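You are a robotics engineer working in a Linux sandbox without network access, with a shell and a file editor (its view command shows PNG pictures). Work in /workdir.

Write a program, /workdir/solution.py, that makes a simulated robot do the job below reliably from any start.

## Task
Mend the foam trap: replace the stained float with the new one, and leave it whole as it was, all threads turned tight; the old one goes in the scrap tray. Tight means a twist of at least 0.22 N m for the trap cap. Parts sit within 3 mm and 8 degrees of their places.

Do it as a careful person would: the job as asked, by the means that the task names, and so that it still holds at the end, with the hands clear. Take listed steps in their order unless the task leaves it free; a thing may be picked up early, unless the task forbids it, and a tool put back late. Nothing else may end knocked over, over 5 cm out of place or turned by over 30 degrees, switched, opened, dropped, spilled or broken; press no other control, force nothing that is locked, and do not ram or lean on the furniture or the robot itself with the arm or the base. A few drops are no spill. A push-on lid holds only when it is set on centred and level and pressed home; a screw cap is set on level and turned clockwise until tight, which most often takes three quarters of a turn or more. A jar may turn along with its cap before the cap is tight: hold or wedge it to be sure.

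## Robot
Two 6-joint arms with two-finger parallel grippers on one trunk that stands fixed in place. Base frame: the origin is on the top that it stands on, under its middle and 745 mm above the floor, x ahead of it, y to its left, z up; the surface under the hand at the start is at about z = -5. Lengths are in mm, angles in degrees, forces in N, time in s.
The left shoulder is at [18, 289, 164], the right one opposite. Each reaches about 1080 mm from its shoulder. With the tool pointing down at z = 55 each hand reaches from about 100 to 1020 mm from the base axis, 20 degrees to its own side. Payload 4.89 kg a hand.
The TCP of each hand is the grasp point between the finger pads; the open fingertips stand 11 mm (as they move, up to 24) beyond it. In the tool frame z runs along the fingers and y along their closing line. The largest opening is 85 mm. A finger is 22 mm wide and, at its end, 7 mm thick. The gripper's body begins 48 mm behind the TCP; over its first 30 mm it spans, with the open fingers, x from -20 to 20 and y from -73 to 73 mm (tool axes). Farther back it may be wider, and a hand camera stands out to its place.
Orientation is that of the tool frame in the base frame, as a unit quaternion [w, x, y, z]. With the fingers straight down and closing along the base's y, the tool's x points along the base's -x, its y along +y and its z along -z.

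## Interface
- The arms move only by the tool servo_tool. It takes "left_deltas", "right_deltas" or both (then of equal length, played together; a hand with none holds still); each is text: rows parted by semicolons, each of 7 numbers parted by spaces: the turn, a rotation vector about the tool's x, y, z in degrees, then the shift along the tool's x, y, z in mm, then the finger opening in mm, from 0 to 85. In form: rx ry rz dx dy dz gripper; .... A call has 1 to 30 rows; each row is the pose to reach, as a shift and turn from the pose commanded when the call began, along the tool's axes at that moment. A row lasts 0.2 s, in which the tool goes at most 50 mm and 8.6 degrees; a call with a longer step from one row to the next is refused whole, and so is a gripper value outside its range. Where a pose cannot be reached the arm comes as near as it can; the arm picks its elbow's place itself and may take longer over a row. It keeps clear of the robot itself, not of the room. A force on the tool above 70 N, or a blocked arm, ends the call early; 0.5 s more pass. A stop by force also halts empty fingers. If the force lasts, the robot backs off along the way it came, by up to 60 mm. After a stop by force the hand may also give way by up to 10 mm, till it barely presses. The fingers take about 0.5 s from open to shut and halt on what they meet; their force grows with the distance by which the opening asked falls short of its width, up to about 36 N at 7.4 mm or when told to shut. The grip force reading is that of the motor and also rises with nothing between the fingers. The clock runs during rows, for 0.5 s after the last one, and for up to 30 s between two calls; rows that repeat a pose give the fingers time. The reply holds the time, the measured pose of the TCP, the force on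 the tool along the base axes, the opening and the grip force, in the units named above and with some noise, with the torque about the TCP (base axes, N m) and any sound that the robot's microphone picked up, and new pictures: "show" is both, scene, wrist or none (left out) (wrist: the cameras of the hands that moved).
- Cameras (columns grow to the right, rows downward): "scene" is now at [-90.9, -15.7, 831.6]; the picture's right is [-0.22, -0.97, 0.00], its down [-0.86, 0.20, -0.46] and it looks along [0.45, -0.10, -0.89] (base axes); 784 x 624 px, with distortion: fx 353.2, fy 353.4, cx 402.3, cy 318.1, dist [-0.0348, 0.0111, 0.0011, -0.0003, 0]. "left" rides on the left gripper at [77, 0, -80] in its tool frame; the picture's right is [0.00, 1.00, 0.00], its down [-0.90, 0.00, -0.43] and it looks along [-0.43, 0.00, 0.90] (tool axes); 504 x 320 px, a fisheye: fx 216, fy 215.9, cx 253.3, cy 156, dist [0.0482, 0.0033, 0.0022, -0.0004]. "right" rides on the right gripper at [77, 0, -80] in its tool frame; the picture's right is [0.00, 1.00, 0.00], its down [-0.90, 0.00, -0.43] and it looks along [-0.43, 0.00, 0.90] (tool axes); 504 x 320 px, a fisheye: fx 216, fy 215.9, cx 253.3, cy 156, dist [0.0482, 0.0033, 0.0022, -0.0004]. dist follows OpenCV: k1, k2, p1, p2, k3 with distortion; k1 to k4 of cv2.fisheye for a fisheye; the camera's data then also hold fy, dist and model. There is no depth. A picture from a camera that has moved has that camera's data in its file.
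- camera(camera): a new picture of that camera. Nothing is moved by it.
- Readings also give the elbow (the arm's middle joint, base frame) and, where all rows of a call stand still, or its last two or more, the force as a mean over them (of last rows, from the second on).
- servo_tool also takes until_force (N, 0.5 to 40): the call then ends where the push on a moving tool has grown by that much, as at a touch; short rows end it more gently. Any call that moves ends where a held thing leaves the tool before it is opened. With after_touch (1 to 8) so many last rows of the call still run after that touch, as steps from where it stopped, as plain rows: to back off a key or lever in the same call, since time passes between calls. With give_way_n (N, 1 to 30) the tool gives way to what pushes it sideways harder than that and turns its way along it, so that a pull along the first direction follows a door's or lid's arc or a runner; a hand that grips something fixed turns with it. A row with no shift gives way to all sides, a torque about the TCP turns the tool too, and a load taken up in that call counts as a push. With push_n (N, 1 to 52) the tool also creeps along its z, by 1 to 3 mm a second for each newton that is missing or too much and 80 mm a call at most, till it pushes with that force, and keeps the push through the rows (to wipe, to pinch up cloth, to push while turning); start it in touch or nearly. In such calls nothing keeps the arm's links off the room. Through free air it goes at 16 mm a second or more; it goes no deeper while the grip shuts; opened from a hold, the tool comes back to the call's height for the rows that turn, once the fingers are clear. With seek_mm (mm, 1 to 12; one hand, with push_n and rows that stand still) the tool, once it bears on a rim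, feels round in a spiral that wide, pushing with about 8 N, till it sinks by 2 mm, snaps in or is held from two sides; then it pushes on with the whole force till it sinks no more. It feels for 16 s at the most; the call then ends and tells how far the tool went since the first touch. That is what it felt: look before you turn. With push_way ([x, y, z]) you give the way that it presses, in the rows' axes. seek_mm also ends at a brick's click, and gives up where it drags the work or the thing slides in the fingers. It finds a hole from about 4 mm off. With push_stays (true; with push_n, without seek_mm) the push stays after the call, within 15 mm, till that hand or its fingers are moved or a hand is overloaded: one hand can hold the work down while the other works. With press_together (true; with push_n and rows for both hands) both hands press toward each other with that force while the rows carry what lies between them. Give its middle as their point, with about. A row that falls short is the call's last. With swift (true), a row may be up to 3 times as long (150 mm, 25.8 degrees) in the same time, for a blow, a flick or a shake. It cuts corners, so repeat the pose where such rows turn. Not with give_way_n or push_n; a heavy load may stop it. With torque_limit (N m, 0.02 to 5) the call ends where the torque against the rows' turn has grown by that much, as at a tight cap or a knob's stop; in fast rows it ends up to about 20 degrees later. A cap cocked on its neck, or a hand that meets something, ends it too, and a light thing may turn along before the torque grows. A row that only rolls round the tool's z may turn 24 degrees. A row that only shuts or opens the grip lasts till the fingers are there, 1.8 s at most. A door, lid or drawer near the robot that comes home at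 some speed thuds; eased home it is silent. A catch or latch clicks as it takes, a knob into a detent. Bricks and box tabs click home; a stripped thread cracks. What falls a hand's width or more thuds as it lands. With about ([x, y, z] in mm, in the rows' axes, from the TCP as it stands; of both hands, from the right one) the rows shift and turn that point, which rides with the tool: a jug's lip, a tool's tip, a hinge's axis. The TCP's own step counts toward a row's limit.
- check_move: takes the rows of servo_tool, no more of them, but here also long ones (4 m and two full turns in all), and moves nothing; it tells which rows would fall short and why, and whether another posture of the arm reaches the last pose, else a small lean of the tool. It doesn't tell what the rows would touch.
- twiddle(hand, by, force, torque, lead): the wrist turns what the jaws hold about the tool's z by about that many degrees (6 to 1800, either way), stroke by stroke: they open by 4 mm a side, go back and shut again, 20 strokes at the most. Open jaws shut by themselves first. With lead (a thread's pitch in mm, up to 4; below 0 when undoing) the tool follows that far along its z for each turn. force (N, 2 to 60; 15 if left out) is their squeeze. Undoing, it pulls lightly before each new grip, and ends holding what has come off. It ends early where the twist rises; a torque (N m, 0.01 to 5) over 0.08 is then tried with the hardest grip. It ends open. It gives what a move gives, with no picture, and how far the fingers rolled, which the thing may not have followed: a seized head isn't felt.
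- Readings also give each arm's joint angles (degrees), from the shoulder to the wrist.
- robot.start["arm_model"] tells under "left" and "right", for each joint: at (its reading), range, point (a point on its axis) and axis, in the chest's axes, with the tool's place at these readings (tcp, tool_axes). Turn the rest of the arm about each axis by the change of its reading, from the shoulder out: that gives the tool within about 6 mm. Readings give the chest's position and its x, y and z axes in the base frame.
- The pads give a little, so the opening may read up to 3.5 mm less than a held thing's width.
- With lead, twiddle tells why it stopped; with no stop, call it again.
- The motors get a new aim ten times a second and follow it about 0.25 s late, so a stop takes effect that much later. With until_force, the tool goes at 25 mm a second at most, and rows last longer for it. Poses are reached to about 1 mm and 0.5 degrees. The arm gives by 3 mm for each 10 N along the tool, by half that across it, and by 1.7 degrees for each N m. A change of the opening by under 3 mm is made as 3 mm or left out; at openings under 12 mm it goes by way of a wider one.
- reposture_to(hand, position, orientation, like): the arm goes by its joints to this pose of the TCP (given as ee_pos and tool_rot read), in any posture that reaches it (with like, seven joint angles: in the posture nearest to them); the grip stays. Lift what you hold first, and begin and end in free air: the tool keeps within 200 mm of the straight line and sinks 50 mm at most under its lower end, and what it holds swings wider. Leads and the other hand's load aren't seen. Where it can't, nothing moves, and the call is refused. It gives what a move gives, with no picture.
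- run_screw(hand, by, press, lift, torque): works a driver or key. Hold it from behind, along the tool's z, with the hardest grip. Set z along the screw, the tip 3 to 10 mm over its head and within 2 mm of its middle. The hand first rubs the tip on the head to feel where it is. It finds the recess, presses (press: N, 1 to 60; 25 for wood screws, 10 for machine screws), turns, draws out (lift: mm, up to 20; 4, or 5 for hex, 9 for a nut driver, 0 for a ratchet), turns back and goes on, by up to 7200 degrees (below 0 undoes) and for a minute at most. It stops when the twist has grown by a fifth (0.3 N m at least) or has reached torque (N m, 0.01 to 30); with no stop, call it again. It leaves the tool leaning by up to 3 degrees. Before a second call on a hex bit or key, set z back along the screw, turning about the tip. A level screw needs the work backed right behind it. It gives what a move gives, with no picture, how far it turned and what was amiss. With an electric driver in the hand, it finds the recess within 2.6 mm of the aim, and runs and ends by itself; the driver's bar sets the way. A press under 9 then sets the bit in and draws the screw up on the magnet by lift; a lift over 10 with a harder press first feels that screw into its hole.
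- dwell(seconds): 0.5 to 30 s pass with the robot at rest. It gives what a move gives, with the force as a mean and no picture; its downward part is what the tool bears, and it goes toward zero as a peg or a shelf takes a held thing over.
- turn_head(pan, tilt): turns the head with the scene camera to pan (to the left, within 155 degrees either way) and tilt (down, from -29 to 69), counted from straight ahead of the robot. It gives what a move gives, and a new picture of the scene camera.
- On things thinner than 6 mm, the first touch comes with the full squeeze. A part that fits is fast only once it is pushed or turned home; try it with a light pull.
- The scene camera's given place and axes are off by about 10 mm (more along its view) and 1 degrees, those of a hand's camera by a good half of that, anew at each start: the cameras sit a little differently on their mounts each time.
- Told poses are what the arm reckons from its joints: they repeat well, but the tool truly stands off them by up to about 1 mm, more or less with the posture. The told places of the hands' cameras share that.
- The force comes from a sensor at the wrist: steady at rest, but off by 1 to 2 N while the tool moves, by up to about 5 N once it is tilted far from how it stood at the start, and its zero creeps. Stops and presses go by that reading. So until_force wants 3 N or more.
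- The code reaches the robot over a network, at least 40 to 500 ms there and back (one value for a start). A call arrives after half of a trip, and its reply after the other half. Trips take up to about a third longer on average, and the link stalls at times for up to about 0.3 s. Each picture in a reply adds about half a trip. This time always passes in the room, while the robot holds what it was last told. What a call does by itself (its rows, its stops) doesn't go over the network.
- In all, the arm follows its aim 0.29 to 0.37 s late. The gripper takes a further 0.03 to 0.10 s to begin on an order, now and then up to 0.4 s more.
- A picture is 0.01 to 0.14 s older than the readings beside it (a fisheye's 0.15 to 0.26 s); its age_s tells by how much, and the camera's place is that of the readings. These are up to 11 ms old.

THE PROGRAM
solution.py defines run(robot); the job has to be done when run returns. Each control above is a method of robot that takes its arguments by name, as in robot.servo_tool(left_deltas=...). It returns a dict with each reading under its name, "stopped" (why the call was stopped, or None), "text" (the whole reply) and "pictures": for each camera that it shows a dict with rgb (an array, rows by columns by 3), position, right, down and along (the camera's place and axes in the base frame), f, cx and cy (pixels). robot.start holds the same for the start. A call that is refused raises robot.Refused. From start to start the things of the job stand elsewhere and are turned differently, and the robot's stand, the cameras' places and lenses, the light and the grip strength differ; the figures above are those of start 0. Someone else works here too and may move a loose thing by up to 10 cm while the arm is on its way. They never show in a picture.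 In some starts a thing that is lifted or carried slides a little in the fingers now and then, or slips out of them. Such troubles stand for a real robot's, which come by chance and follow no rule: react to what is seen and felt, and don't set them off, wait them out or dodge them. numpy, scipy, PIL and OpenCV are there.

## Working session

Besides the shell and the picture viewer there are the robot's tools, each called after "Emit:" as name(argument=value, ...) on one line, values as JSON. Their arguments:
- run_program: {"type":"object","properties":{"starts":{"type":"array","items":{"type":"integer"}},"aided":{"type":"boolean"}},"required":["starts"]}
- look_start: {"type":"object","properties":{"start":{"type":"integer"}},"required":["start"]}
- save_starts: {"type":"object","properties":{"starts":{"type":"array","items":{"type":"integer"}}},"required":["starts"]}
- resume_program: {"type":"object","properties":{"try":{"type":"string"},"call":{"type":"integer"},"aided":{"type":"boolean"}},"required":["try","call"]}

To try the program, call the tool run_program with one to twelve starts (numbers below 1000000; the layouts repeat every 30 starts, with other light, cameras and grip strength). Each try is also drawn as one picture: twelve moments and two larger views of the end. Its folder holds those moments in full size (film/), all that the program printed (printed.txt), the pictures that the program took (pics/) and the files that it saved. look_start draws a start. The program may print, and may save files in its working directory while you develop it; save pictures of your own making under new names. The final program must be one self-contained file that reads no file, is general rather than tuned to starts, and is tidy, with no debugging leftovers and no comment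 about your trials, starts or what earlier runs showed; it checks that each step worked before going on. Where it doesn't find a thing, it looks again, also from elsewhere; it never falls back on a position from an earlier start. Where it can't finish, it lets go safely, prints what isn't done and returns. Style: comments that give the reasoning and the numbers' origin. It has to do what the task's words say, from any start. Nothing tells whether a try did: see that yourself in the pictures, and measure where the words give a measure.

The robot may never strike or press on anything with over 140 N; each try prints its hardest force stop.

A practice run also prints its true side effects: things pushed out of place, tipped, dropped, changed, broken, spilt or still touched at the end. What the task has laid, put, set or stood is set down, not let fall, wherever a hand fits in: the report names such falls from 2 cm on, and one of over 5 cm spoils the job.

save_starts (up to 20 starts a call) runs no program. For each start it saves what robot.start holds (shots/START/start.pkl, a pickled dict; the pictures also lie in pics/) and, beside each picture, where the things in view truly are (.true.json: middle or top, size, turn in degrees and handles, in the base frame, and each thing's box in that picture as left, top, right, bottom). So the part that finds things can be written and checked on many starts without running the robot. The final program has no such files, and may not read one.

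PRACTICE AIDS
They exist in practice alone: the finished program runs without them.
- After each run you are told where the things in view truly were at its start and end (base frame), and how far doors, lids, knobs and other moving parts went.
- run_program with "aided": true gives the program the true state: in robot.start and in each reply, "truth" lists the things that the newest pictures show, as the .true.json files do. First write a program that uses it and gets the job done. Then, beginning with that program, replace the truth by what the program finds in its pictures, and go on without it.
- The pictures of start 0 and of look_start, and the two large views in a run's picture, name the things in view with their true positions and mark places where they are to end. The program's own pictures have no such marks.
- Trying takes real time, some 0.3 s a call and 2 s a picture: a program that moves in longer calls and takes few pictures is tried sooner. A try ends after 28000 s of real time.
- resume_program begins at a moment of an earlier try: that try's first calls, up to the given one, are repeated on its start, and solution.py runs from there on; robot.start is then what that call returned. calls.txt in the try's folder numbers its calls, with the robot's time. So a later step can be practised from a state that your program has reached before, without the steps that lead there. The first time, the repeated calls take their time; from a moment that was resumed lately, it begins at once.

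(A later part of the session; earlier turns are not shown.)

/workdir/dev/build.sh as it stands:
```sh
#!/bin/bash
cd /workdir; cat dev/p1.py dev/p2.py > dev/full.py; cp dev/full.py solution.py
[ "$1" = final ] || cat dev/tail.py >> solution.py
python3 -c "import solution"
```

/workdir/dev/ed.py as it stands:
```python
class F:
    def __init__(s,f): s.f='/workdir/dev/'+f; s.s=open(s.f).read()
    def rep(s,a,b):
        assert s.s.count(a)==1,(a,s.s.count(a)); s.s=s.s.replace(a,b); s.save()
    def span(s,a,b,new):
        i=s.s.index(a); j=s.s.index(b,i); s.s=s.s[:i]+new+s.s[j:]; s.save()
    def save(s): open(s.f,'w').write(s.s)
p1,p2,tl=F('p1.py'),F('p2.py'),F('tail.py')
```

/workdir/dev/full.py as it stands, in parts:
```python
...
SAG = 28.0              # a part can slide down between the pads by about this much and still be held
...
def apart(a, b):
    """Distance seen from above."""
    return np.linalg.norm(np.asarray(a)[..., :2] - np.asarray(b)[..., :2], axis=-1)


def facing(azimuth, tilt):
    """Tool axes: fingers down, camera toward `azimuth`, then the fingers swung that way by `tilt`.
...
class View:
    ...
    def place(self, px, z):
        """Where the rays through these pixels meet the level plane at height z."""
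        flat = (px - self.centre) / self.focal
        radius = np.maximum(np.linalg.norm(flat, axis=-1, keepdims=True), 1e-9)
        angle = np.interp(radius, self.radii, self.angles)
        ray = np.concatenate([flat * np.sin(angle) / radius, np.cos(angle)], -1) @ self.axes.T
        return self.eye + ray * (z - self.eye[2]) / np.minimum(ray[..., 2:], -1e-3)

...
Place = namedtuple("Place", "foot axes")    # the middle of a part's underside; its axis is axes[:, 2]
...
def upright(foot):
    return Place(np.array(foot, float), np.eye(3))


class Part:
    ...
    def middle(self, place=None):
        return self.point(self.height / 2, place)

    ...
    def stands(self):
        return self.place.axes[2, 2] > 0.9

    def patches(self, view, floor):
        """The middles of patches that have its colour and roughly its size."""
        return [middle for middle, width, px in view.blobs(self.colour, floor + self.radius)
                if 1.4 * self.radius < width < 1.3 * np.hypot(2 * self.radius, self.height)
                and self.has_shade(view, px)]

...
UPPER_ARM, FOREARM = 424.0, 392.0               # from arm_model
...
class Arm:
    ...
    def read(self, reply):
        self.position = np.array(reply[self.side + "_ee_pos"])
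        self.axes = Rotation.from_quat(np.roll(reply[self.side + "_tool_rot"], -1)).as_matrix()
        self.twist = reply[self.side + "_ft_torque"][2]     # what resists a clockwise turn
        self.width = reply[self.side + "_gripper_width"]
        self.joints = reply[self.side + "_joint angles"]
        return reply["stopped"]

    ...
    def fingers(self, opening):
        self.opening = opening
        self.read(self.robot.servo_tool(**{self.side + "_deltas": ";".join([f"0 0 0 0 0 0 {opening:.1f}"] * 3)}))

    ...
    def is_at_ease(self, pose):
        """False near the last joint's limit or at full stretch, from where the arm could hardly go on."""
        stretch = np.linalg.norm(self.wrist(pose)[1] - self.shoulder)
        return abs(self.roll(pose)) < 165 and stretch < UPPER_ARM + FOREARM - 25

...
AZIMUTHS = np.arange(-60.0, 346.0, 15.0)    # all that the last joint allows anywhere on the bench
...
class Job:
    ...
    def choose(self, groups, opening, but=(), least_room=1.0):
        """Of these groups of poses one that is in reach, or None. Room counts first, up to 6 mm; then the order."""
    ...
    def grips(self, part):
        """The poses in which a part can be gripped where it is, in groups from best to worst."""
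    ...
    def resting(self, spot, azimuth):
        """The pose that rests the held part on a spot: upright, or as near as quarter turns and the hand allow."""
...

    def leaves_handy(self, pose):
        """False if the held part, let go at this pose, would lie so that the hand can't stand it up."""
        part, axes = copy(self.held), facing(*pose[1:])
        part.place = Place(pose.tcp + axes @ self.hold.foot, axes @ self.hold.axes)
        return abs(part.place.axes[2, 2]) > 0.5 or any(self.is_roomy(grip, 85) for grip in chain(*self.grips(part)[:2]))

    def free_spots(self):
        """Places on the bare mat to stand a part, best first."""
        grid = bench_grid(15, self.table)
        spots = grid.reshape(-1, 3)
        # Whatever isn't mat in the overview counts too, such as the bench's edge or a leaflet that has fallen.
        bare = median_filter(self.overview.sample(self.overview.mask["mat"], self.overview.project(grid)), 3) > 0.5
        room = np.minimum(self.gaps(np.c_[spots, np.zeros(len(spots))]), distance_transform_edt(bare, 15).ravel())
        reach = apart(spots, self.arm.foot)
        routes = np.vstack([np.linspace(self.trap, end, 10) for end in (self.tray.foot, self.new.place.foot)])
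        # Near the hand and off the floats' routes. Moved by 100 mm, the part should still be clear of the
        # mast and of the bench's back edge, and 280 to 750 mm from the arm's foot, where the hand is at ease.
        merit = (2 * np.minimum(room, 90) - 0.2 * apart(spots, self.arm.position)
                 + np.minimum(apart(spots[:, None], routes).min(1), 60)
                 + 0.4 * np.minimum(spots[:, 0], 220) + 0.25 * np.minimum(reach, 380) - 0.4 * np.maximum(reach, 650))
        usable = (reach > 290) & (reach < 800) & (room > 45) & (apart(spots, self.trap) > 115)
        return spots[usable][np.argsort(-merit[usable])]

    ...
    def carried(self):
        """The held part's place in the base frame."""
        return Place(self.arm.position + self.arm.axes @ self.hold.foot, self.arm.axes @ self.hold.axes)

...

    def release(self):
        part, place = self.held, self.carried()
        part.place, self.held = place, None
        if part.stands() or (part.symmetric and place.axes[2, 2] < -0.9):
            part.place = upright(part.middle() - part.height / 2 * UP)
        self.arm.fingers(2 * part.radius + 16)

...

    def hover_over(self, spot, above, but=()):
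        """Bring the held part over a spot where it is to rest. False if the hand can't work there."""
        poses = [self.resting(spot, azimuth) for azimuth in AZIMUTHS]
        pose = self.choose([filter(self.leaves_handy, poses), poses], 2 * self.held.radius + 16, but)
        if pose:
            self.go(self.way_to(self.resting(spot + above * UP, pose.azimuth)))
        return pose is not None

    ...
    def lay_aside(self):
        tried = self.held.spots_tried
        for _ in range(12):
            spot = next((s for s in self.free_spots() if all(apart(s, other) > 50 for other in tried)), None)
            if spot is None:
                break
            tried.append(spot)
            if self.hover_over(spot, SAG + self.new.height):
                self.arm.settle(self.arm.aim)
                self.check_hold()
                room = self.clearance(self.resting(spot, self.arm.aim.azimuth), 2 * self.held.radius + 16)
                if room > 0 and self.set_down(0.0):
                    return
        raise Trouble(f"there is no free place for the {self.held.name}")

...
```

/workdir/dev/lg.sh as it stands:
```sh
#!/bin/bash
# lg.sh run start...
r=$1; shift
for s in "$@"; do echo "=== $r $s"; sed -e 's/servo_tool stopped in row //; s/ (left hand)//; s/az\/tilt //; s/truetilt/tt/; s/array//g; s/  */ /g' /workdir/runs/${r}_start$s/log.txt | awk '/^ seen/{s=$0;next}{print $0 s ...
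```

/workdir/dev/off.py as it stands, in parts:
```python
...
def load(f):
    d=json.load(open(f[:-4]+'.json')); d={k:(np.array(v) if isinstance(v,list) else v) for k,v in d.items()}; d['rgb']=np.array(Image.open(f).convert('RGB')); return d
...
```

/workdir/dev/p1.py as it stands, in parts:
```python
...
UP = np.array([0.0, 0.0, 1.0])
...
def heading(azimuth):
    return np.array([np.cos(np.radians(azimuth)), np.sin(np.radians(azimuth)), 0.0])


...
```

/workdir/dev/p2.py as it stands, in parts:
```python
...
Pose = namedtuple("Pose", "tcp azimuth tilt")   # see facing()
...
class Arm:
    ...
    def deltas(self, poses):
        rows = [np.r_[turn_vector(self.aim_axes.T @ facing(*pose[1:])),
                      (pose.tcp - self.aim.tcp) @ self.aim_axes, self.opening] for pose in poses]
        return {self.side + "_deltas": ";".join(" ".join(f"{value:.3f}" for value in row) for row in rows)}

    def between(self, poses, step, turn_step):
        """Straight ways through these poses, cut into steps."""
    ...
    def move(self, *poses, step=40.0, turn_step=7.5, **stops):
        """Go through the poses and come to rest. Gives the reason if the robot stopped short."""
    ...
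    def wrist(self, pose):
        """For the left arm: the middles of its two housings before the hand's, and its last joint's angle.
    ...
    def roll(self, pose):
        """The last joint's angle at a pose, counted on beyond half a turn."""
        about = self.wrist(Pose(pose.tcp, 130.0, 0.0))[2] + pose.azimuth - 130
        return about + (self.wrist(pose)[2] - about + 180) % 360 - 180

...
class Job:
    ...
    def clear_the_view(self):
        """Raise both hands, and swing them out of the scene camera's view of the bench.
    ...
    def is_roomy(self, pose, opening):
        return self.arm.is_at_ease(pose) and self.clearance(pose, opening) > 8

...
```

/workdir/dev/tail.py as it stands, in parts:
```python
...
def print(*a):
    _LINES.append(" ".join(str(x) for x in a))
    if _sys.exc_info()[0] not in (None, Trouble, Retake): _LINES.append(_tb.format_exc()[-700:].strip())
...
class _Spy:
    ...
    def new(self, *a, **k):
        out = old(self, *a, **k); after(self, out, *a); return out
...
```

Emit:
run_program(starts=[137,138,139,140,141,142,143,144,145,146,147,148])

```text
start 137: the program ran to its end; ended at 543 s after 283 calls; force stops 0; side effects: none; picture: runs/044_start137/film.png
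truly, at the start (base frame, mm): new float middle [279.0, 182.0, 8.0], turned -113.0 degrees; sight tube middle [250.0, -56.0, 76.0], turned -96.0 degrees; trap cap middle [250.0, -56.0, 131.0], turned -96.0 degrees; stained float middle [250.0, -56.0, 57.0], turned -96.0 degrees; scrap tray top [117.0, -228.0, -5.0], turned -65.0 degrees; leaflet middle [480.0, -205.0, 124.0], turned -95.0 degrees; beer line spares box middle [606.0, -568.0, 36.0], turned -89.0 degrees
truly, at the end (base frame, mm): new float middle [249.0, -56.0, 57.0], turned -173.0 degrees; sight tube middle [250.0, -57.0, 76.0], turned -81.0 degrees; trap cap middle [250.0, -56.0, 131.0], turned 138.0 degrees; stained float middle [112.0, -228.0, 12.0], turned -111.0 degrees; scrap tray top [117.0, -228.0, -5.0], turned -65.0 degrees; scrap tray middle [117.0, -228.0, 2.0], turned -65.0 degrees; leaflet middle [480.0, -205.0, 124.0], turned -95.0 degrees
The trap is whole and tight with the new float in it; the stained one is in the tray.

start 138: the program ran to its end; ended at 633 s after 295 calls; force stops 0; side effects: none; picture: runs/044_start138/film.png
truly, at the start (base frame, mm): new float middle [302.0, 88.0, 9.0], turned 147.0 degrees; sight tube middle [186.0, 127.0, 77.0], turned -86.0 degrees; trap cap middle [186.0, 127.0, 132.0], turned -86.0 degrees; stained float middle [186.0, 127.0, 58.0], turned -86.0 degrees; scrap tray top [238.0, -112.0, -4.0], turned -101.0 degrees; leaflet middle [457.0, 124.0, 125.0], turned -88.0 degrees; beer line spares box middle [626.0, -315.0, 37.0], turned -79.0 degrees
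truly, at the end (base frame, mm): new float middle [185.0, 126.0, 58.0], turned 102.0 degrees; sight tube middle [186.0, 126.0, 77.0], turned -101.0 degrees; trap cap middle [186.0, 127.0, 132.0], turned 179.0 degrees; stained float middle [237.0, -112.0, 13.0], turned -87.0 degrees; scrap tray top [238.0, -112.0, -4.0], turned -101.0 degrees; scrap tray middle [238.0, -112.0, 3.0], turned -101.0 degrees; leaflet middle [457.0, 124.0, 125.0], turned -88.0 degrees
The trap is whole and tight with the new float in it; the stained one is in the tray.

start 139: the program ran to its end; ended at 744 s after 376 calls; force stops 0; side effects: none; picture: runs/044_start139/film.png
truly, at the start (base frame, mm): new float middle [332.0, 256.0, 16.0], turned -39.0 degrees; sight tube middle [262.0, 150.0, 85.0], turned -85.0 degrees; trap cap middle [262.0, 150.0, 139.0], turned -85.0 degrees; stained float middle [262.0, 150.0, 65.0], turned -85.0 degrees; scrap tray top [191.0, -47.0, 4.0], turned -111.0 degrees; leaflet middle [504.0, 271.0, 132.0], turned -88.0 degrees; scrap tray middle [191.0, -47.0, 11.0], turned -111.0 degrees
truly, at the end (base frame, mm): new float middle [262.0, 150.0, 65.0], turned -39.0 degrees; sight tube middle [262.0, 149.0, 85.0], turned 4.0 degrees; trap cap middle [262.0, 150.0, 139.0], turned 151.0 degrees; stained float middle [191.0, -49.0, 20.0], turned -85.0 degrees; scrap tray top [191.0, -47.0, 4.0], turned -111.0 degrees; scrap tray middle [191.0, -47.0, 11.0], turned -111.0 degrees
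The trap is whole and tight with the new float in it; the stained one is in the tray.

start 140: the program ran to its end; ended at 557 s after 289 calls; force stops 0; side effects: none; picture: runs/044_start140/film.png
truly, at the start (base frame, mm): new float middle [250.0, 74.0, 10.0], turned -132.0 degrees; sight tube middle [179.0, 29.0, 78.0], turned -88.0 degrees; trap cap middle [179.0, 29.0, 133.0], turned -88.0 degrees; stained float middle [179.0, 29.0, 59.0], turned -88.0 degrees; scrap tray top [140.0, -165.0, -3.0], turned -108.0 degrees; beer line spares box middle [606.0, -425.0, 38.0], turned -81.0 degrees; leaflet middle [453.0, -41.0, 126.0], turned -83.0 degrees
truly, at the end (base frame, mm): new float middle [178.0, 28.0, 59.0], turned -177.0 degrees; sight tube middle [179.0, 29.0, 78.0], turned -88.0 degrees; trap cap middle [179.0, 29.0, 133.0], turned -168.0 degrees; stained float middle [138.0, -173.0, 14.0], turned -103.0 degrees; scrap tray top [140.0, -165.0, -3.0], turned -108.0 degrees; scrap tray middle [140.0, -165.0, 4.0], turned -108.0 degrees; leaflet middle [453.0, -41.0, 126.0], turned -83.0 degrees
The trap is whole and tight with the new float in it; the stained one is in the tray.

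start 141: the program ran to its end; ended at 537 s after 278 calls; force stops 0; side effects: none; picture: runs/044_start141/film.png
truly, at the start (base frame, mm): new float middle [251.0, 166.0, 14.0], turned 20.0 degrees; sight tube middle [232.0, 32.0, 83.0], turned -92.0 degrees; trap cap middle [232.0, 32.0, 137.0], turned -92.0 degrees; stained float middle [232.0, 32.0, 63.0], turned -92.0 degrees; scrap tray top [243.0, -227.0, 2.0], turned -71.0 degrees; leaflet middle [481.0, -35.0, 130.0], turned -84.0 degrees
truly, at the end (base frame, mm): new float middle [232.0, 32.0, 63.0], turned 19.0 degrees; sight tube middle [232.0, 32.0, 83.0], turned -93.0 degrees; trap cap middle [232.0, 32.0, 137.0], turned -169.0 degrees; stained float middle [240.0, -236.0, 18.0], turned -107.0 degrees; scrap tray top [243.0, -227.0, 2.0], turned -71.0 degrees; scrap tray middle [243.0, -227.0, 9.0], turned -71.0 degrees; leaflet middle [481.0, -35.0, 130.0], turned -84.0 degrees
The cap has slipped out of the fingers.
The trap is whole and tight with the new float in it; the stained one is in the tray.

start 142: the program ran to its end; ended at 571 s after 295 calls; force stops 0; side effects: none; picture: runs/044_start142/film.png
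truly, at the start (base frame, mm): new float middle [204.0, 224.0, 16.0], turned -103.0 degrees; sight tube middle [254.0, 50.0, 85.0], turned -84.0 degrees; trap cap middle [254.0, 50.0, 139.0], turned -84.0 degrees; stained float middle [254.0, 50.0, 65.0], turned -84.0 degrees; scrap tray top [280.0, -178.0, 4.0], turned -75.0 degrees; leaflet middle [507.0, 82.0, 133.0], turned -98.0 degrees; scrap tray middle [280.0, -178.0, 11.0], turned -75.0 degrees
truly, at the end (base frame, mm): new float middle [254.0, 51.0, 65.0], turned -104.0 degrees; sight tube middle [255.0, 50.0, 85.0], turned -80.0 degrees; trap cap middle [254.0, 50.0, 139.0], turned 151.0 degrees; stained float middle [282.0, -181.0, 20.0], turned -80.0 degrees; scrap tray top [280.0, -178.0, 4.0], turned -75.0 degrees; scrap tray middle [280.0, -178.0, 11.0], turned -75.0 degrees; leaflet middle [507.0, 82.0, 133.0], turned -98.0 degrees
The trap is whole and tight with the new float in it; the stained one is in the tray.

start 143: the program ran to its end; ended at 538 s after 286 calls; force stops 0; side effects: none; picture: runs/044_start143/film.png
truly, at the start (base frame, mm): new float middle [156.0, 93.0, 10.0], turned 128.0 degrees; sight tube middle [240.0, 66.0, 79.0], turned -88.0 degrees; trap cap middle [240.0, 66.0, 133.0], turned -88.0 degrees; stained float middle [240.0, 66.0, 59.0], turned -88.0 degrees; scrap tray top [209.0, -176.0, -2.0], turned -77.0 degrees; leaflet middle [545.0, 138.0, 126.0], turned -71.0 degrees; beer line spares box middle [662.0, -393.0, 39.0], turned -81.0 degrees
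truly, at the end (base frame, mm): new float middle [240.0, 66.0, 59.0], turned -128.0 degrees; sight tube middle [240.0, 66.0, 79.0], turned -88.0 degrees; trap cap middle [240.0, 66.0, 133.0], turned 147.0 degrees; stained float middle [205.0, -182.0, 14.0], turned -104.0 degrees; scrap tray top [209.0, -176.0, -2.0], turned -77.0 degrees; scrap tray middle [209.0, -176.0, 5.0], turned -77.0 degrees
The trap is whole and tight with the new float in it; the stained one is in the tray.

start 144: the program ran to its end; ended at 788 s after 428 calls; force stops 0; side effects: none; picture: runs/044_start144/film.png
truly, at the start (base frame, mm): new float middle [263.0, 234.0, 15.0], turned 103.0 degrees; sight tube middle [232.0, 57.0, 83.0], turned -86.0 degrees; trap cap middle [232.0, 57.0, 138.0], turned -86.0 degrees; stained float middle [232.0, 57.0, 64.0], turned -86.0 degrees; scrap tray top [178.0, -158.0, 2.0], turned -107.0 degrees; leaflet middle [489.0, 11.0, 131.0], turned -107.0 degrees; beer line spares box middle [671.0, -386.0, 43.0], turned -79.0 degrees
truly, at the end (base frame, mm): new float middle [232.0, 58.0, 64.0], turned 120.0 degrees; sight tube middle [233.0, 57.0, 83.0], turned -86.0 degrees; trap cap middle [232.0, 57.0, 138.0], turned 155.0 degrees; stained float middle [179.0, -165.0, 19.0], turned -116.0 degrees; scrap tray top [178.0, -158.0, 2.0], turned -107.0 degrees; scrap tray middle [178.0, -158.0, 9.0], turned -107.0 degrees; leaflet middle [489.0, 11.0, 131.0], turned -107.0 degrees
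The new float has slipped out of the fingers.
The cap has slipped out of the fingers.
The trap is whole and tight with the new float in it; the stained one is in the tray.

start 145: the program ran to its end; ended at 603 s after 292 calls; force stops 0; side effects: none; picture: runs/044_start145/film.png
truly, at the start (base frame, mm): new float middle [208.0, 215.0, 10.0], turned -85.0 degrees; sight tube middle [276.0, 7.0, 78.0], turned -92.0 degrees; trap cap middle [276.0, 7.0, 133.0], turned -92.0 degrees; stained float middle [276.0, 7.0, 59.0], turned -92.0 degrees; scrap tray top [213.0, -162.0, -3.0], turned -120.0 degrees; leaflet middle [473.0, 96.0, 126.0], turned -98.0 degrees
truly, at the end (base frame, mm): new float middle [277.0, 7.0, 59.0], turned -86.0 degrees; sight tube middle [277.0, 6.0, 78.0], turned -77.0 degrees; trap cap middle [276.0, 7.0, 133.0], turned 160.0 degrees; stained float middle [212.0, -163.0, 14.0], turned -91.0 degrees; scrap tray top [213.0, -162.0, -3.0], turned -120.0 degrees; scrap tray middle [213.0, -162.0, 4.0], turned -120.0 degrees; leaflet middle [473.0, 96.0, 126.0], turned -98.0 degrees
The trap is whole and tight with the new float in it; the stained one is in the tray.

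start 146: the program ran to its end; ended at 591 s after 298 calls; force stops 0; side effects: none; picture: runs/044_start146/film.png
truly, at the start (base frame, mm): new float middle [128.0, 70.0, 17.0], turned -21.0 degrees; sight tube middle [211.0, -16.0, 85.0], turned -87.0 degrees; trap cap middle [211.0, -16.0, 140.0], turned -87.0 degrees; stained float middle [211.0, -16.0, 66.0], turned -87.0 degrees; scrap tray top [129.0, -158.0, 4.0], turned -110.0 degrees; leaflet middle [456.0, 23.0, 133.0], turned -88.0 degrees; beer line spares box middle [644.0, -465.0, 45.0], turned -80.0 degrees
truly, at the end (base frame, mm): new float middle [210.0, -15.0, 66.0], turned -51.0 degrees; sight tube middle [211.0, -17.0, 85.0], turned -102.0 degrees; trap cap middle [211.0, -16.0, 140.0], turned 165.0 degrees; stained float middle [126.0, -161.0, 21.0], turned -87.0 degrees; scrap tray top [129.0, -158.0, 4.0], turned -110.0 degrees; scrap tray middle [129.0, -158.0, 11.0], turned -110.0 degrees; leaflet middle [456.0, 23.0, 133.0], turned -88.0 degrees
The trap is whole and tight with the new float in it; the stained one is in the tray.

start 147: the program ran to its end; ended at 551 s after 290 calls; force stops 0; side effects: none; picture: runs/044_start147/film.png
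truly, at the start (base frame, mm): new float middle [279.0, -91.0, 10.0], turned -69.0 degrees; sight tube middle [170.0, -29.0, 78.0], turned -85.0 degrees; trap cap middle [170.0, -29.0, 133.0], turned -85.0 degrees; stained float middle [170.0, -29.0, 59.0], turned -85.0 degrees; scrap tray top [202.0, -267.0, -3.0], turned -118.0 degrees; leaflet middle [430.0, 57.0, 126.0], turned -89.0 degrees; beer line spares box middle [618.0, -463.0, 38.0], turned -78.0 degrees
truly, at the end (base frame, mm): new float middle [169.0, -29.0, 59.0], turned -69.0 degrees; sight tube middle [170.0, -29.0, 78.0], turned -86.0 degrees; trap cap middle [170.0, -29.0, 133.0], turned 151.0 degrees; stained float middle [206.0, -266.0, 14.0], turned -86.0 degrees; scrap tray top [202.0, -267.0, -3.0], turned -118.0 degrees; scrap tray middle [202.0, -267.0, 4.0], turned -118.0 degrees; leaflet middle [430.0, 57.0, 126.0], turned -89.0 degrees
The trap is whole and tight with the new float in it; the stained one is in the tray.

start 148: the program ran to its end; ended at 580 s after 285 calls; force stops 0; side effects: none; picture: runs/044_start148/film.png
truly, at the start (base frame, mm): new float middle [263.0, 253.0, 8.0], turned 26.0 degrees; sight tube middle [275.0, 133.0, 77.0], turned -90.0 degrees; trap cap middle [275.0, 133.0, 131.0], turned -90.0 degrees; stained float middle [275.0, 133.0, 57.0], turned -90.0 degrees; scrap tray top [271.0, -23.0, -4.0], turned -98.0 degrees; leaflet middle [620.0, 73.0, 124.0], turned -95.0 degrees; scrap tray middle [271.0, -23.0, 3.0], turned -98.0 degrees
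truly, at the end (base frame, mm): new float middle [275.0, 134.0, 57.0], turned 27.0 degrees; sight tube middle [276.0, 132.0, 77.0], turned -90.0 degrees; trap cap middle [275.0, 133.0, 131.0], turned 145.0 degrees; stained float middle [270.0, -23.0, 12.0], turned -90.0 degrees; scrap tray top [271.0, -23.0, -4.0], turned -98.0 degrees; scrap tray middle [271.0, -23.0, 3.0], turned -98.0 degrees; leaflet middle [620.0, 73.0, 124.0], turned -95.0 degrees
The trap is whole and tight with the new float in it; the stained one is in the tray.
```

```bash
cd /workdir && dev/lg.sh 044 139 | sed 's/np.float64//g' | cut -c1-150; dev/lg.sh 044 144 | sed 's/np.float64//g' | cut -c1-140 | sed -n '14,60p';  for s in 140 141; do dev/lg.sh 044 $s | tail -7 | cut -c1-150; done; grep -h TIGHT runs/04[34]_start*/log.txt | awk '{printf "%s ", $NF}'
```

```text
=== 044 139
[34 54s pic9] survey trap [262. 150.1 -0.5] mount [ 5.5 3.9 4. 0.6 0.1 -0.1] tray [188.8 -53.7 -0.5] new [333.4 257. -0.5] leaflet [405. 270. -0.5]
[78 178s pic10] hold cap slid 0.0 az [310.5 0. ] mid_t [ 0. 0. 13.1] h 167.4 w 53.7 
[84 189s pic11] hold cap slid 0.0 az [135. -0.1] mid_t [ 0. 0. 13.1] h 61.7 w 53.7 
[86 198s pic11] land True over 0.2
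[90 204s pic12] found cap [360.2 -50.5 14.5] 
[102 227s pic13] hold tube slid 0.0 az [150. 0.] mid_t [-0.4 0. 31.2] h 166.5 w 51.6 
[110 238s pic14] hold tube slid 0.0 az [150. 0.1] mid_t [-0.4 0. 31.2] h 61.0 w 51.6 
[112 247s pic14] land True over 0.5
[116 252s pic15] found tube [480.4 -35.2 45. ] 
[126 274s pic16] hold stained float slid 0.0 az [150. 40.] mid_t [-4. 0. 14.9] h 167.2 w 33.6 
[133 289s pic17] land True over 0.6
[137 294s pic18] found stained float [191.4 -49.1 20. ] 
[150 316s pic21] hold new float slid 0.0 az [105. 40.] mid_t [-3.4 0. 14.2] h 27.5 w 33.6 
[154 321s pic22] hold new float slid 0.0 az [105. 40.] mid_t [-3.4 0. 14.2] h 166.8 w 33.6 
[161 343s pic22] land True over -0.5
[168 353s pic24] inspect new float True M [262. 150.1 63.6] 
[168 353s pic24] found new float M [262. 150.1 63.6] 
[172 358s pic25] reach failed tube Pose(tcp=([480.4, -35.2, 124.5]), azimuth=(150.0), tilt=0)
[175 362s pic26] found tube [538.7 -39. 45. ] 
[192 388s pic29] hold tube slid 0.0 az [30. 15.] mid_t [-5.3 0. 31.7] h 28.6 w 52.5 UNSQUARE
[198 394s pic30] hold tube slid 0.0 az [30. 15.] mid_t [-5.3 0. 31.7] h 60.7 w 52.5 UNSQUARE
[200 403s pic30] land True over -0.1
[204 407s pic31] found tube [541.2 -34.9 45. ] 
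[220 429s pic34] hold tube slid 0.0 az [30. 15.] mid_t [-5.7 -0. 31.9] h 27.9 w 52.5 UNSQUARE
[225 434s pic35] hold tube slid 0.0 az [60. 15.] mid_t [-5.7 -0. 31.9] h 60.8 w 52.5 UNSQUARE
[227 443s pic35] land True over -0.3
[231 448s pic36] found tube [510.9 -79.9 45. ] 
[244 466s pic39] hold tube slid 0.0 az [60. 15.] mid_t [-5.9 -0. 31.8] h 27.4 w 52.5 UNSQUARE
[249 472s pic40] hold tube slid 0.0 az [105. 15.] mid_t [-5.9 -0. 31.8] h 60.3 w 52.5 UNSQUARE
[251 480s pic40] land True over -0.6
[255 485s pic41] found tube [ 464.7 -109. 45. ] 
[270 506s pic44] hold tube slid 0.0 az [135. 0.] mid_t [-0.1 0. 31.5] h 27.5 w 51.6 
[274 513s pic45] hold tube slid 0.0 az [150. -0.1] mid_t [-0.1 0. 31.5] h 165.2 w 51.6 
[281 535s pic45] land True over -0.8
[289 547s pic47] inspect tube True M [262. 150.1 83.8] 
[289 547s pic47] found tube M [262. 150.1 83.8] 
[300 567s pic50] hold cap slid 0.0 az [135. 0.] mid_t [-0.1 -0. 13.6] h 28.0 w 53.7 
[304 573s pic51] hold cap slid 0.0 az [150. 0.1] mid_t [-0.1 -0. 13.6] h 167.1 w 53.7 
[309 584s pic51] land True over -0.3
[318 598s pic53] inspect cap True M [262. 150.1 143.7] 
[318 598s pic53] found cap M [262. 150.1 143.7] 
 [352 707s] 23: the torque grew by the amount asked [262.1, 150.3, 152.4] [-0.4, -0.5, 0.2] w 53.7 
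[352 707s pic53] screw az 115.9 twist -0.06
 [363 724s] 4: the torque grew by the amount asked [261.9, 150.2, 152.8] [0.5, 1.3, 1.3] w 52.5 
[363 724s pic53] screw az 108.0 twist -0.45
[365 727s pic53] TIGHT az 107.0 twist 0.29
[372 737s pic55] inspect cap True M [262. 150.1 139.3] 
[375 741s pic56] found stained float [191.8 -49.7 20. ] 
The trap is whole and tight with the new float in it; the stained one is in the tray.
[156 306s pic22] hold new float slid 0.0 az [105. 40.] mid_t [-3.8 0. 14.5] h 28.0 w 34.0 
 [159 309s] 9: the held thing left the tool [247.7, 131.7, 131.9] [-1.1, 0.5, -1.2] w 0.0 
The new float has slipped out of the fingers.
[172 326s pic26] examine new float True [287. 162.1 17. ] [ 1. -0.2 0. ]
[172 326s pic26] found new float [287. 162.1 17. ] [ 1. -0.2 0. ]
[183 344s pic27] hold new float slid 0.0 az [171.2 0. ] mid_t [-0.4 0. 10.3] h 27.7 w 32.8 UNSQUARE
[188 350s pic28] hold new float slid 0.0 az [180. -0.2] mid_t [-0.4 0. 10.3] h 61.1 w 32.8 UNSQUARE
[190 358s pic28] land True over -0.1
[204 379s pic32] examine new float True [343.8 295. 17. ] [1. 0. 0.]
[204 379s pic32] found new float [343.8 295. 17. ] [1. 0. 0.]
[215 396s pic33] hold new float slid 0.0 az [180.5 0. ] mid_t [-0.2 -0. 9.8] h 28.1 w 32.8 UNSQUARE
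[222 405s pic34] hold new float slid 0.0 az [195. 0.2] mid_t [-0.2 -0. 9.8] h 60.8 w 32.8 UNSQUARE
[224 413s pic34] land True over -0.2
[238 434s pic38] examine new float True [434.9 461.1 17. ] [-1. -0.3 0. ]
[238 434s pic38] found new float [434.9 461.1 17. ] [-1. -0.3 0. ]
[250 453s pic39] hold new float slid 0.0 az [195.6 58. ] mid_t [-5.1 -0. 13.5] h 27.5 w 32.8 UNSQUARE
[258 463s pic40] hold new float slid 0.0 az [210. -31.9] mid_t [-5.1 -0. 13.5] h 60.9 w 32.8 UNSQUARE
[260 471s pic40] land True over 0.1
[264 477s pic41] found new float [480.8 519.2 16.5] 
[280 499s pic44] hold new float slid 0.0 az [210. 40.] mid_t [-3.5 0. 14.5] h 27.6 w 32.8 
[285 508s pic45] hold new float slid 0.0 az [195. 39.8] mid_t [-3.5 0. 14.5] h 167.2 w 32.8 
[291 527s pic45] land True over -0.0
[298 536s pic47] inspect new float True M [231.7 57.4 66. ] 
[298 536s pic47] found new float M [231.7 57.4 66. ] 
[315 560s pic50] hold tube slid 0.0 az [180. 0.] mid_t [-0.4 0. 31.1] h 27.4 w 52.4 
[320 567s pic51] hold tube slid 0.0 az [135. -0.1] mid_t [-0.4 0. 31.1] h 166.7 w 52.4 
[325 586s pic51] land True over 0.0
[333 597s pic53] inspect tube True M [233.3 55.4 81.9] 
[333 597s pic53] found tube M [233.3 55.4 81.9] 
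[347 618s pic56] hold cap slid 0.0 az [150. 0.] mid_t [ 0. 0. 13.3] h 27.1 w 54.0 
 [350 622s] 9: the held thing left the tool [292.4, 121.9, 149.0] [0.1, 0.5, 0.1] w 0.0 
The cap has slipped out of the fingers.
[354 626s pic57] found cap [344.9 120.4 14.5] 
[365 641s pic60] hold cap slid 0.0 az [150. 0.] mid_t [ 0.4 -0. 13.3] h 27.2 w 53.6 
[369 645s pic61] hold cap slid 0.0 az [135. 0.1] mid_t [ 0.4 -0. 13.3] h 166.9 w 53.6 
[371 652s pic61] land True over -0.1
[380 665s pic63] inspect cap True M [231.7 57.4 142.8] 
[380 665s pic63] found cap M [231.7 57.4 142.8] 
 [414 769s] 22: the torque grew by the amount asked [232.1, 57.1, 150.5] [-0.2, -0.1, 0.1] w 53.6 
[414 769s pic63] screw az 101.4 twist -0.13
[417 773s pic63] TIGHT az 99.9 twist 0.39
[424 782s pic65] inspect cap True M [231.7 57.4 139.2] 
[427 785s pic66] found stained float [ 178.7 -165.4 20. ] 
The trap is whole and tight with the new float in it; the stained one is in the tray.
[238 433s pic38] found cap M [179.5 28.8 143.7] 
 [274 538s] 21: the torque grew by the amount asked [179.8, 28.2, 145.6] [0.7, 1.5, 2.7] w 52.5 
[274 538s pic38] screw az 87.4 twist -0.39
[278 543s pic38] TIGHT az 85.4 twist 0.51
[285 551s pic40] inspect cap True M [179.5 28.8 139.4] 
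[288 555s pic41] found stained float [ 138.9 -173.4 20. ] 
The trap is whole and tight with the new float in it; the stained one is in the tray.
[228 414s pic35] found cap M [232. 31.9 143.6] 
 [264 519s] 22: the torque grew by the amount asked [232.0, 32.6, 151.0] [-1.7, -0.6, 0.3] w 52.1 
[264 519s pic35] screw az 86.4 twist 0.00
[267 523s pic35] TIGHT az 84.9 twist 0.44
[274 531s pic37] inspect cap True M [232. 31.9 138.9] 
[277 535s pic38] found stained float [ 239.7 -235.6 20. ] 
The trap is whole and tight with the new float in it; the stained one is in the tray.
0.42 0.36 0.50 0.31 0.33 0.43 0.32 0.40 0.37 0.33 0.43 0.43 0.54 0.39 0.29 0.51 0.44 0.49 0.37 0.39 0.37 0.38 0.44 0.46 
```

```bash
cd /workdir && cp dev/p1.py dev/p1_v2.py && cp dev/p2.py dev/p2_v2.py && dev/build.sh final && cat >> solution.py <<'EOF'


def run(robot):
    import pickle
    job = Job(robot); job.clear_the_view(); arm = job.arm
    arm.move(Pose(np.array([420., 250., 200.]), 150., 0.))
    rng = np.random.default_rng(0); out = []
    while len(out) < 700:
        r, a = rng.uniform(280, 560), rng.uniform(-75, 20)
        p = arm.foot * [1, 1, 0] + r * heading(a) + 25 * UP
        pose = Pose(p, rng.uniform(-60, 345), rng.choice([-30, 58, 40, 0], p=[.35, .4, .15, .1]))
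        if not job.is_roomy(pose, 85): continue
        rows = arm.between([pose], 200, 60)
        out.append((tuple(pose), len(rows), robot.check_move(**arm.deltas(rows))["text"], arm.wrist(pose), arm.roll(pose)))
    pickle.dump((out, arm.foot, arm.shoulder), open("reach.pkl", "wb"))
EOF
```

```text
(no output)
```

Emit:
run_program(starts=[5], aided=true)

```text
start 5: the program ran to its end; ended at 100 s after 704 calls; force stops 0; side effects: none; picture: runs/045_start5/film.png
truly, at the start (base frame, mm): new float middle [194.0, 23.0, 16.0], turned -8.0 degrees; sight tube middle [296.0, 20.0, 84.0], turned -92.0 degrees; trap cap middle [296.0, 20.0, 139.0], turned -92.0 degrees; stained float middle [296.0, 20.0, 65.0], turned -92.0 degrees; scrap tray top [282.0, -250.0, 3.0], turned -82.0 degrees; beer line spares box middle [693.0, -461.0, 44.0], turned -85.0 degrees
truly, at the end (base frame, mm): new float middle [194.0, 23.0, 16.0], turned -8.0 degrees; sight tube middle [296.0, 20.0, 84.0], turned -92.0 degrees; trap cap middle [296.0, 20.0, 139.0], turned -92.0 degrees; stained float middle [296.0, 20.0, 65.0], turned -92.0 degrees; scrap tray top [282.0, -250.0, 3.0], turned -82.0 degrees; leaflet middle [613.0, -93.0, 132.0], turned -89.0 degrees
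```

```bash
cd /workdir && cat > /tmp/r.py <<'EOF'
import pickle,re,collections,numpy as np
out,foot,sh=pickle.load(open('runs/045_start5/reach.pkl','rb'))
c=collections.Counter(re.sub(r'[-\d.]+','#',o[2])[:200] for o in out)
for k,v in c.most_common(8): print(v,k)
import matplotlib; matplotlib.use('Agg')
EOF
python3 /tmp/r.py 2>&1 | cut -c1-260
cat > /tmp/r.py <<'EOF'
import pickle,re,collections,numpy as np,sys
sys.path.insert(0,'/workdir/dev'); from full import *
out,foot,sh=pickle.load(open('runs/045_start5/reach.pkl','rb'))
R=[]
for pose,n,t,w,roll in out:
    pose=Pose(*pose); kn=pose.tcp-242*facing(*pose[1:])[:,2]
    R.append((pose.tilt,apart(pose.tcp,foot),apart(kn,foot),apart(w[1],foot),np.linalg.norm(w[1]-sh),'fall short' in t))
R=np.array(R,float)
for col,name in ((2,'knuckle'),(3,'inner xy'),(4,'stretch')):
    print(name)
    for lo in range(0,500,25):
        m=(R[:,col]>=lo)&(R[:,col]<lo+25)
        if m.any(): print(' ',lo,int(R[m,5].sum()),'/',m.sum(),end=';')
    print()
EOF
python3 /tmp/r.py
```

```text
627 every row is in reach
40 left hand would fall short: row # (row #: the arm would meet the robot's body; short by # mm and # degrees; no clear posture reaches the last pose from here; it does with the tool turned by [#, #, #] 
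25 left hand would fall short: row # (row #: the arm would meet the robot's body; short by # mm and # degrees; another posture of the arm reaches the last pose)
8 left hand would fall short: row # (row #: joint # at its end (# is at the shoulder); short by # mm and # degrees; another posture of the arm reaches the last pose)
Traceback (most recent call last):
  File "/tmp/r.py", line 5, in <module>
    import matplotlib; matplotlib.use('Agg')
    ^^^^^^^^^^^^^^^^^
ModuleNotFoundError: No module named 'matplotlib'
knuckle
  75 2 / 2;  100 4 / 4;  125 3 / 3;  150 4 / 4;  175 8 / 8;  200 11 / 11;  225 13 / 13;  250 19 / 23;  275 3 / 36;  300 1 / 41;  325 0 / 41;  350 0 / 35;  375 1 / 51;  400 2 / 57;  425 0 / 50;  450 0 / 45;  475 0 / 40;
inner xy
  0 7 / 7;  25 4 / 4;  50 12 / 12;  75 12 / 12;  100 15 / 15;  125 14 / 23;  150 2 / 29;  175 2 / 36;  200 0 / 37;  225 0 / 34;  250 0 / 29;  275 3 / 67;  300 0 / 53;  325 0 / 30;  350 0 / 49;  375 0 / 35;  400 0 / 36;  425 0 / 39;  450 0 / 28;  475 0 / 27;
stretch
  0 2 / 2;  25 6 / 6;  50 4 / 4;  75 15 / 15;  100 17 / 17;  125 16 / 16;  150 4 / 27;  175 3 / 29;  200 1 / 38;  225 0 / 44;  250 0 / 31;  275 1 / 47;  300 2 / 61;  325 0 / 36;  350 0 / 48;  375 0 / 36;  400 0 / 40;  425 0 / 35;  450 0 / 36;  475 0 / 23;
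```

```bash
cd /workdir && cat > /tmp/e.py <<'EOF'
exec(open('/workdir/dev/ed.py').read())
p2.rep('''"""False near the last joint's limit or at full stretch, from where the arm could hardly go on."""''',
       '''"""False near the last joint's limit, at full stretch, or where check_move has the arm meet itself."""''')
p2.rep("abs(self.roll(pose)) < 165 and stretch < UPPER_ARM", "abs(self.roll(pose)) < 165 and 160 < stretch < UPPER_ARM")
p1.rep('''    def patches(self, view, floor):''','''    def leave_at(self, place):
        """Once let go, a part that is nearly upright stands quite so."""
        self.place = place
        if self.stands() or (self.symmetric and place.axes[2, 2] < -0.9):
            self.place = upright(self.middle() - self.height / 2 * UP)

    def patches(self, view, floor):''')
p2.span('''    def release(self):''','''        self.arm.fingers(2 * part.radius + 16)''','''    def release(self):
        part, self.held = self.held, None
        part.leave_at(self.carried())
''')
p2.span('''    def leaves_handy(self, pose):''','''    def free_spots(self):''','''    def leaves_handy(self, pose):
        """Whether the held part, let go at this pose, leaves room for a grip that mounts it, or stands it up."""
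        part, axes = copy(self.held), facing(*pose[1:])
        part.leave_at(Place(pose.tcp + axes @ self.hold.foot, axes @ self.hold.axes))
        return any(self.is_roomy(grip, 85) for grip in chain(*self.grips(part)[:1 if part.stands() else 2]))

''')
p2.span('''    def hover_over(self, spot, above, but=()):''','''        if pose:''','''    def hover_over(self, spot, above, but=(), wanted=None):
        """Bring the held part over a spot where it is to rest. False if the hand can't work there."""
        poses = [self.resting(spot, azimuth) for azimuth in AZIMUTHS]
        pose = self.choose([filter(wanted, poses)], 2 * self.held.radius + 16, but)
''')
p2.rep('''        for _ in range(12):
            spot = next(''','''        for wanted in [self.leaves_handy] * 12 + [None] * 6:
            spot = next(''')
p2.rep("if self.hover_over(spot, SAG + self.new.height):","if self.hover_over(spot, SAG + self.new.height, wanted=wanted):")
EOF
python3 /tmp/e.py && dev/build.sh && awk 'length>120' dev/full.py
```

```text
(no output)
```

Emit:
run_program(starts=[139,144], aided=true)

```text
start 139: the program ran to its end; ended at 642 s after 310 calls; force stops 0; side effects: none; picture: runs/046_start139/film.png
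truly, at the start (base frame, mm): new float middle [332.0, 256.0, 16.0], turned -39.0 degrees; sight tube middle [262.0, 150.0, 85.0], turned -85.0 degrees; trap cap middle [262.0, 150.0, 139.0], turned -85.0 degrees; stained float middle [262.0, 150.0, 65.0], turned -85.0 degrees; scrap tray top [191.0, -47.0, 4.0], turned -111.0 degrees; leaflet middle [504.0, 271.0, 132.0], turned -88.0 degrees; scrap tray middle [191.0, -47.0, 11.0], turned -111.0 degrees
truly, at the end (base frame, mm): new float middle [261.0, 149.0, 65.0], turned -40.0 degrees; sight tube middle [261.0, 149.0, 85.0], turned -86.0 degrees; trap cap middle [262.0, 150.0, 139.0], turned 148.0 degrees; stained float middle [192.0, -51.0, 20.0], turned -85.0 degrees; scrap tray top [191.0, -47.0, 4.0], turned -111.0 degrees; scrap tray middle [191.0, -47.0, 11.0], turned -111.0 degrees
The trap is whole and tight with the new float in it; the stained one is in the tray.

start 144: the program ran to its end; ended at 571 s after 287 calls; force stops 0; side effects: none; picture: runs/046_start144/film.png
truly, at the start (base frame, mm): new float middle [263.0, 234.0, 15.0], turned 103.0 degrees; sight tube middle [232.0, 57.0, 83.0], turned -86.0 degrees; trap cap middle [232.0, 57.0, 138.0], turned -86.0 degrees; stained float middle [232.0, 57.0, 64.0], turned -86.0 degrees; scrap tray top [178.0, -158.0, 2.0], turned -107.0 degrees; leaflet middle [489.0, 11.0, 131.0], turned -107.0 degrees; beer line spares box middle [671.0, -386.0, 43.0], turned -79.0 degrees
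truly, at the end (base frame, mm): new float middle [232.0, 57.0, 64.0], turned 103.0 degrees; sight tube middle [232.0, 57.0, 83.0], turned -101.0 degrees; trap cap middle [232.0, 57.0, 138.0], turned 162.0 degrees; stained float middle [177.0, -164.0, 19.0], turned -116.0 degrees; scrap tray top [178.0, -158.0, 2.0], turned -107.0 degrees; scrap tray middle [178.0, -158.0, 9.0], turned -107.0 degrees; leaflet middle [489.0, 11.0, 131.0], turned -107.0 degrees
The trap is whole and tight with the new float in it; the stained one is in the tray.
```

```bash
cd /workdir && dev/lg.sh 046 139 | grep -E "found (cap|tube) \[" | cut -c1-100; dev/build.sh && cat dev/drop.py >> solution.py && cat >> solution.py <<'EOF'
SEED = 21
PROB = {"cap": 0.4, "tube": 0.6, "stained float": 0.2, "new float": 0.6}
EOF
python3 -c "import solution"
```

```text
[93 207s pic12] found cap [360.2 -51. 14.5] ERR [ 0.2 -0. -0. ] tt 0
[121 258s pic15] found tube [480.3 -35.1 45. ] ERR [ 1.3 0.9 -0.5] tt 0
```

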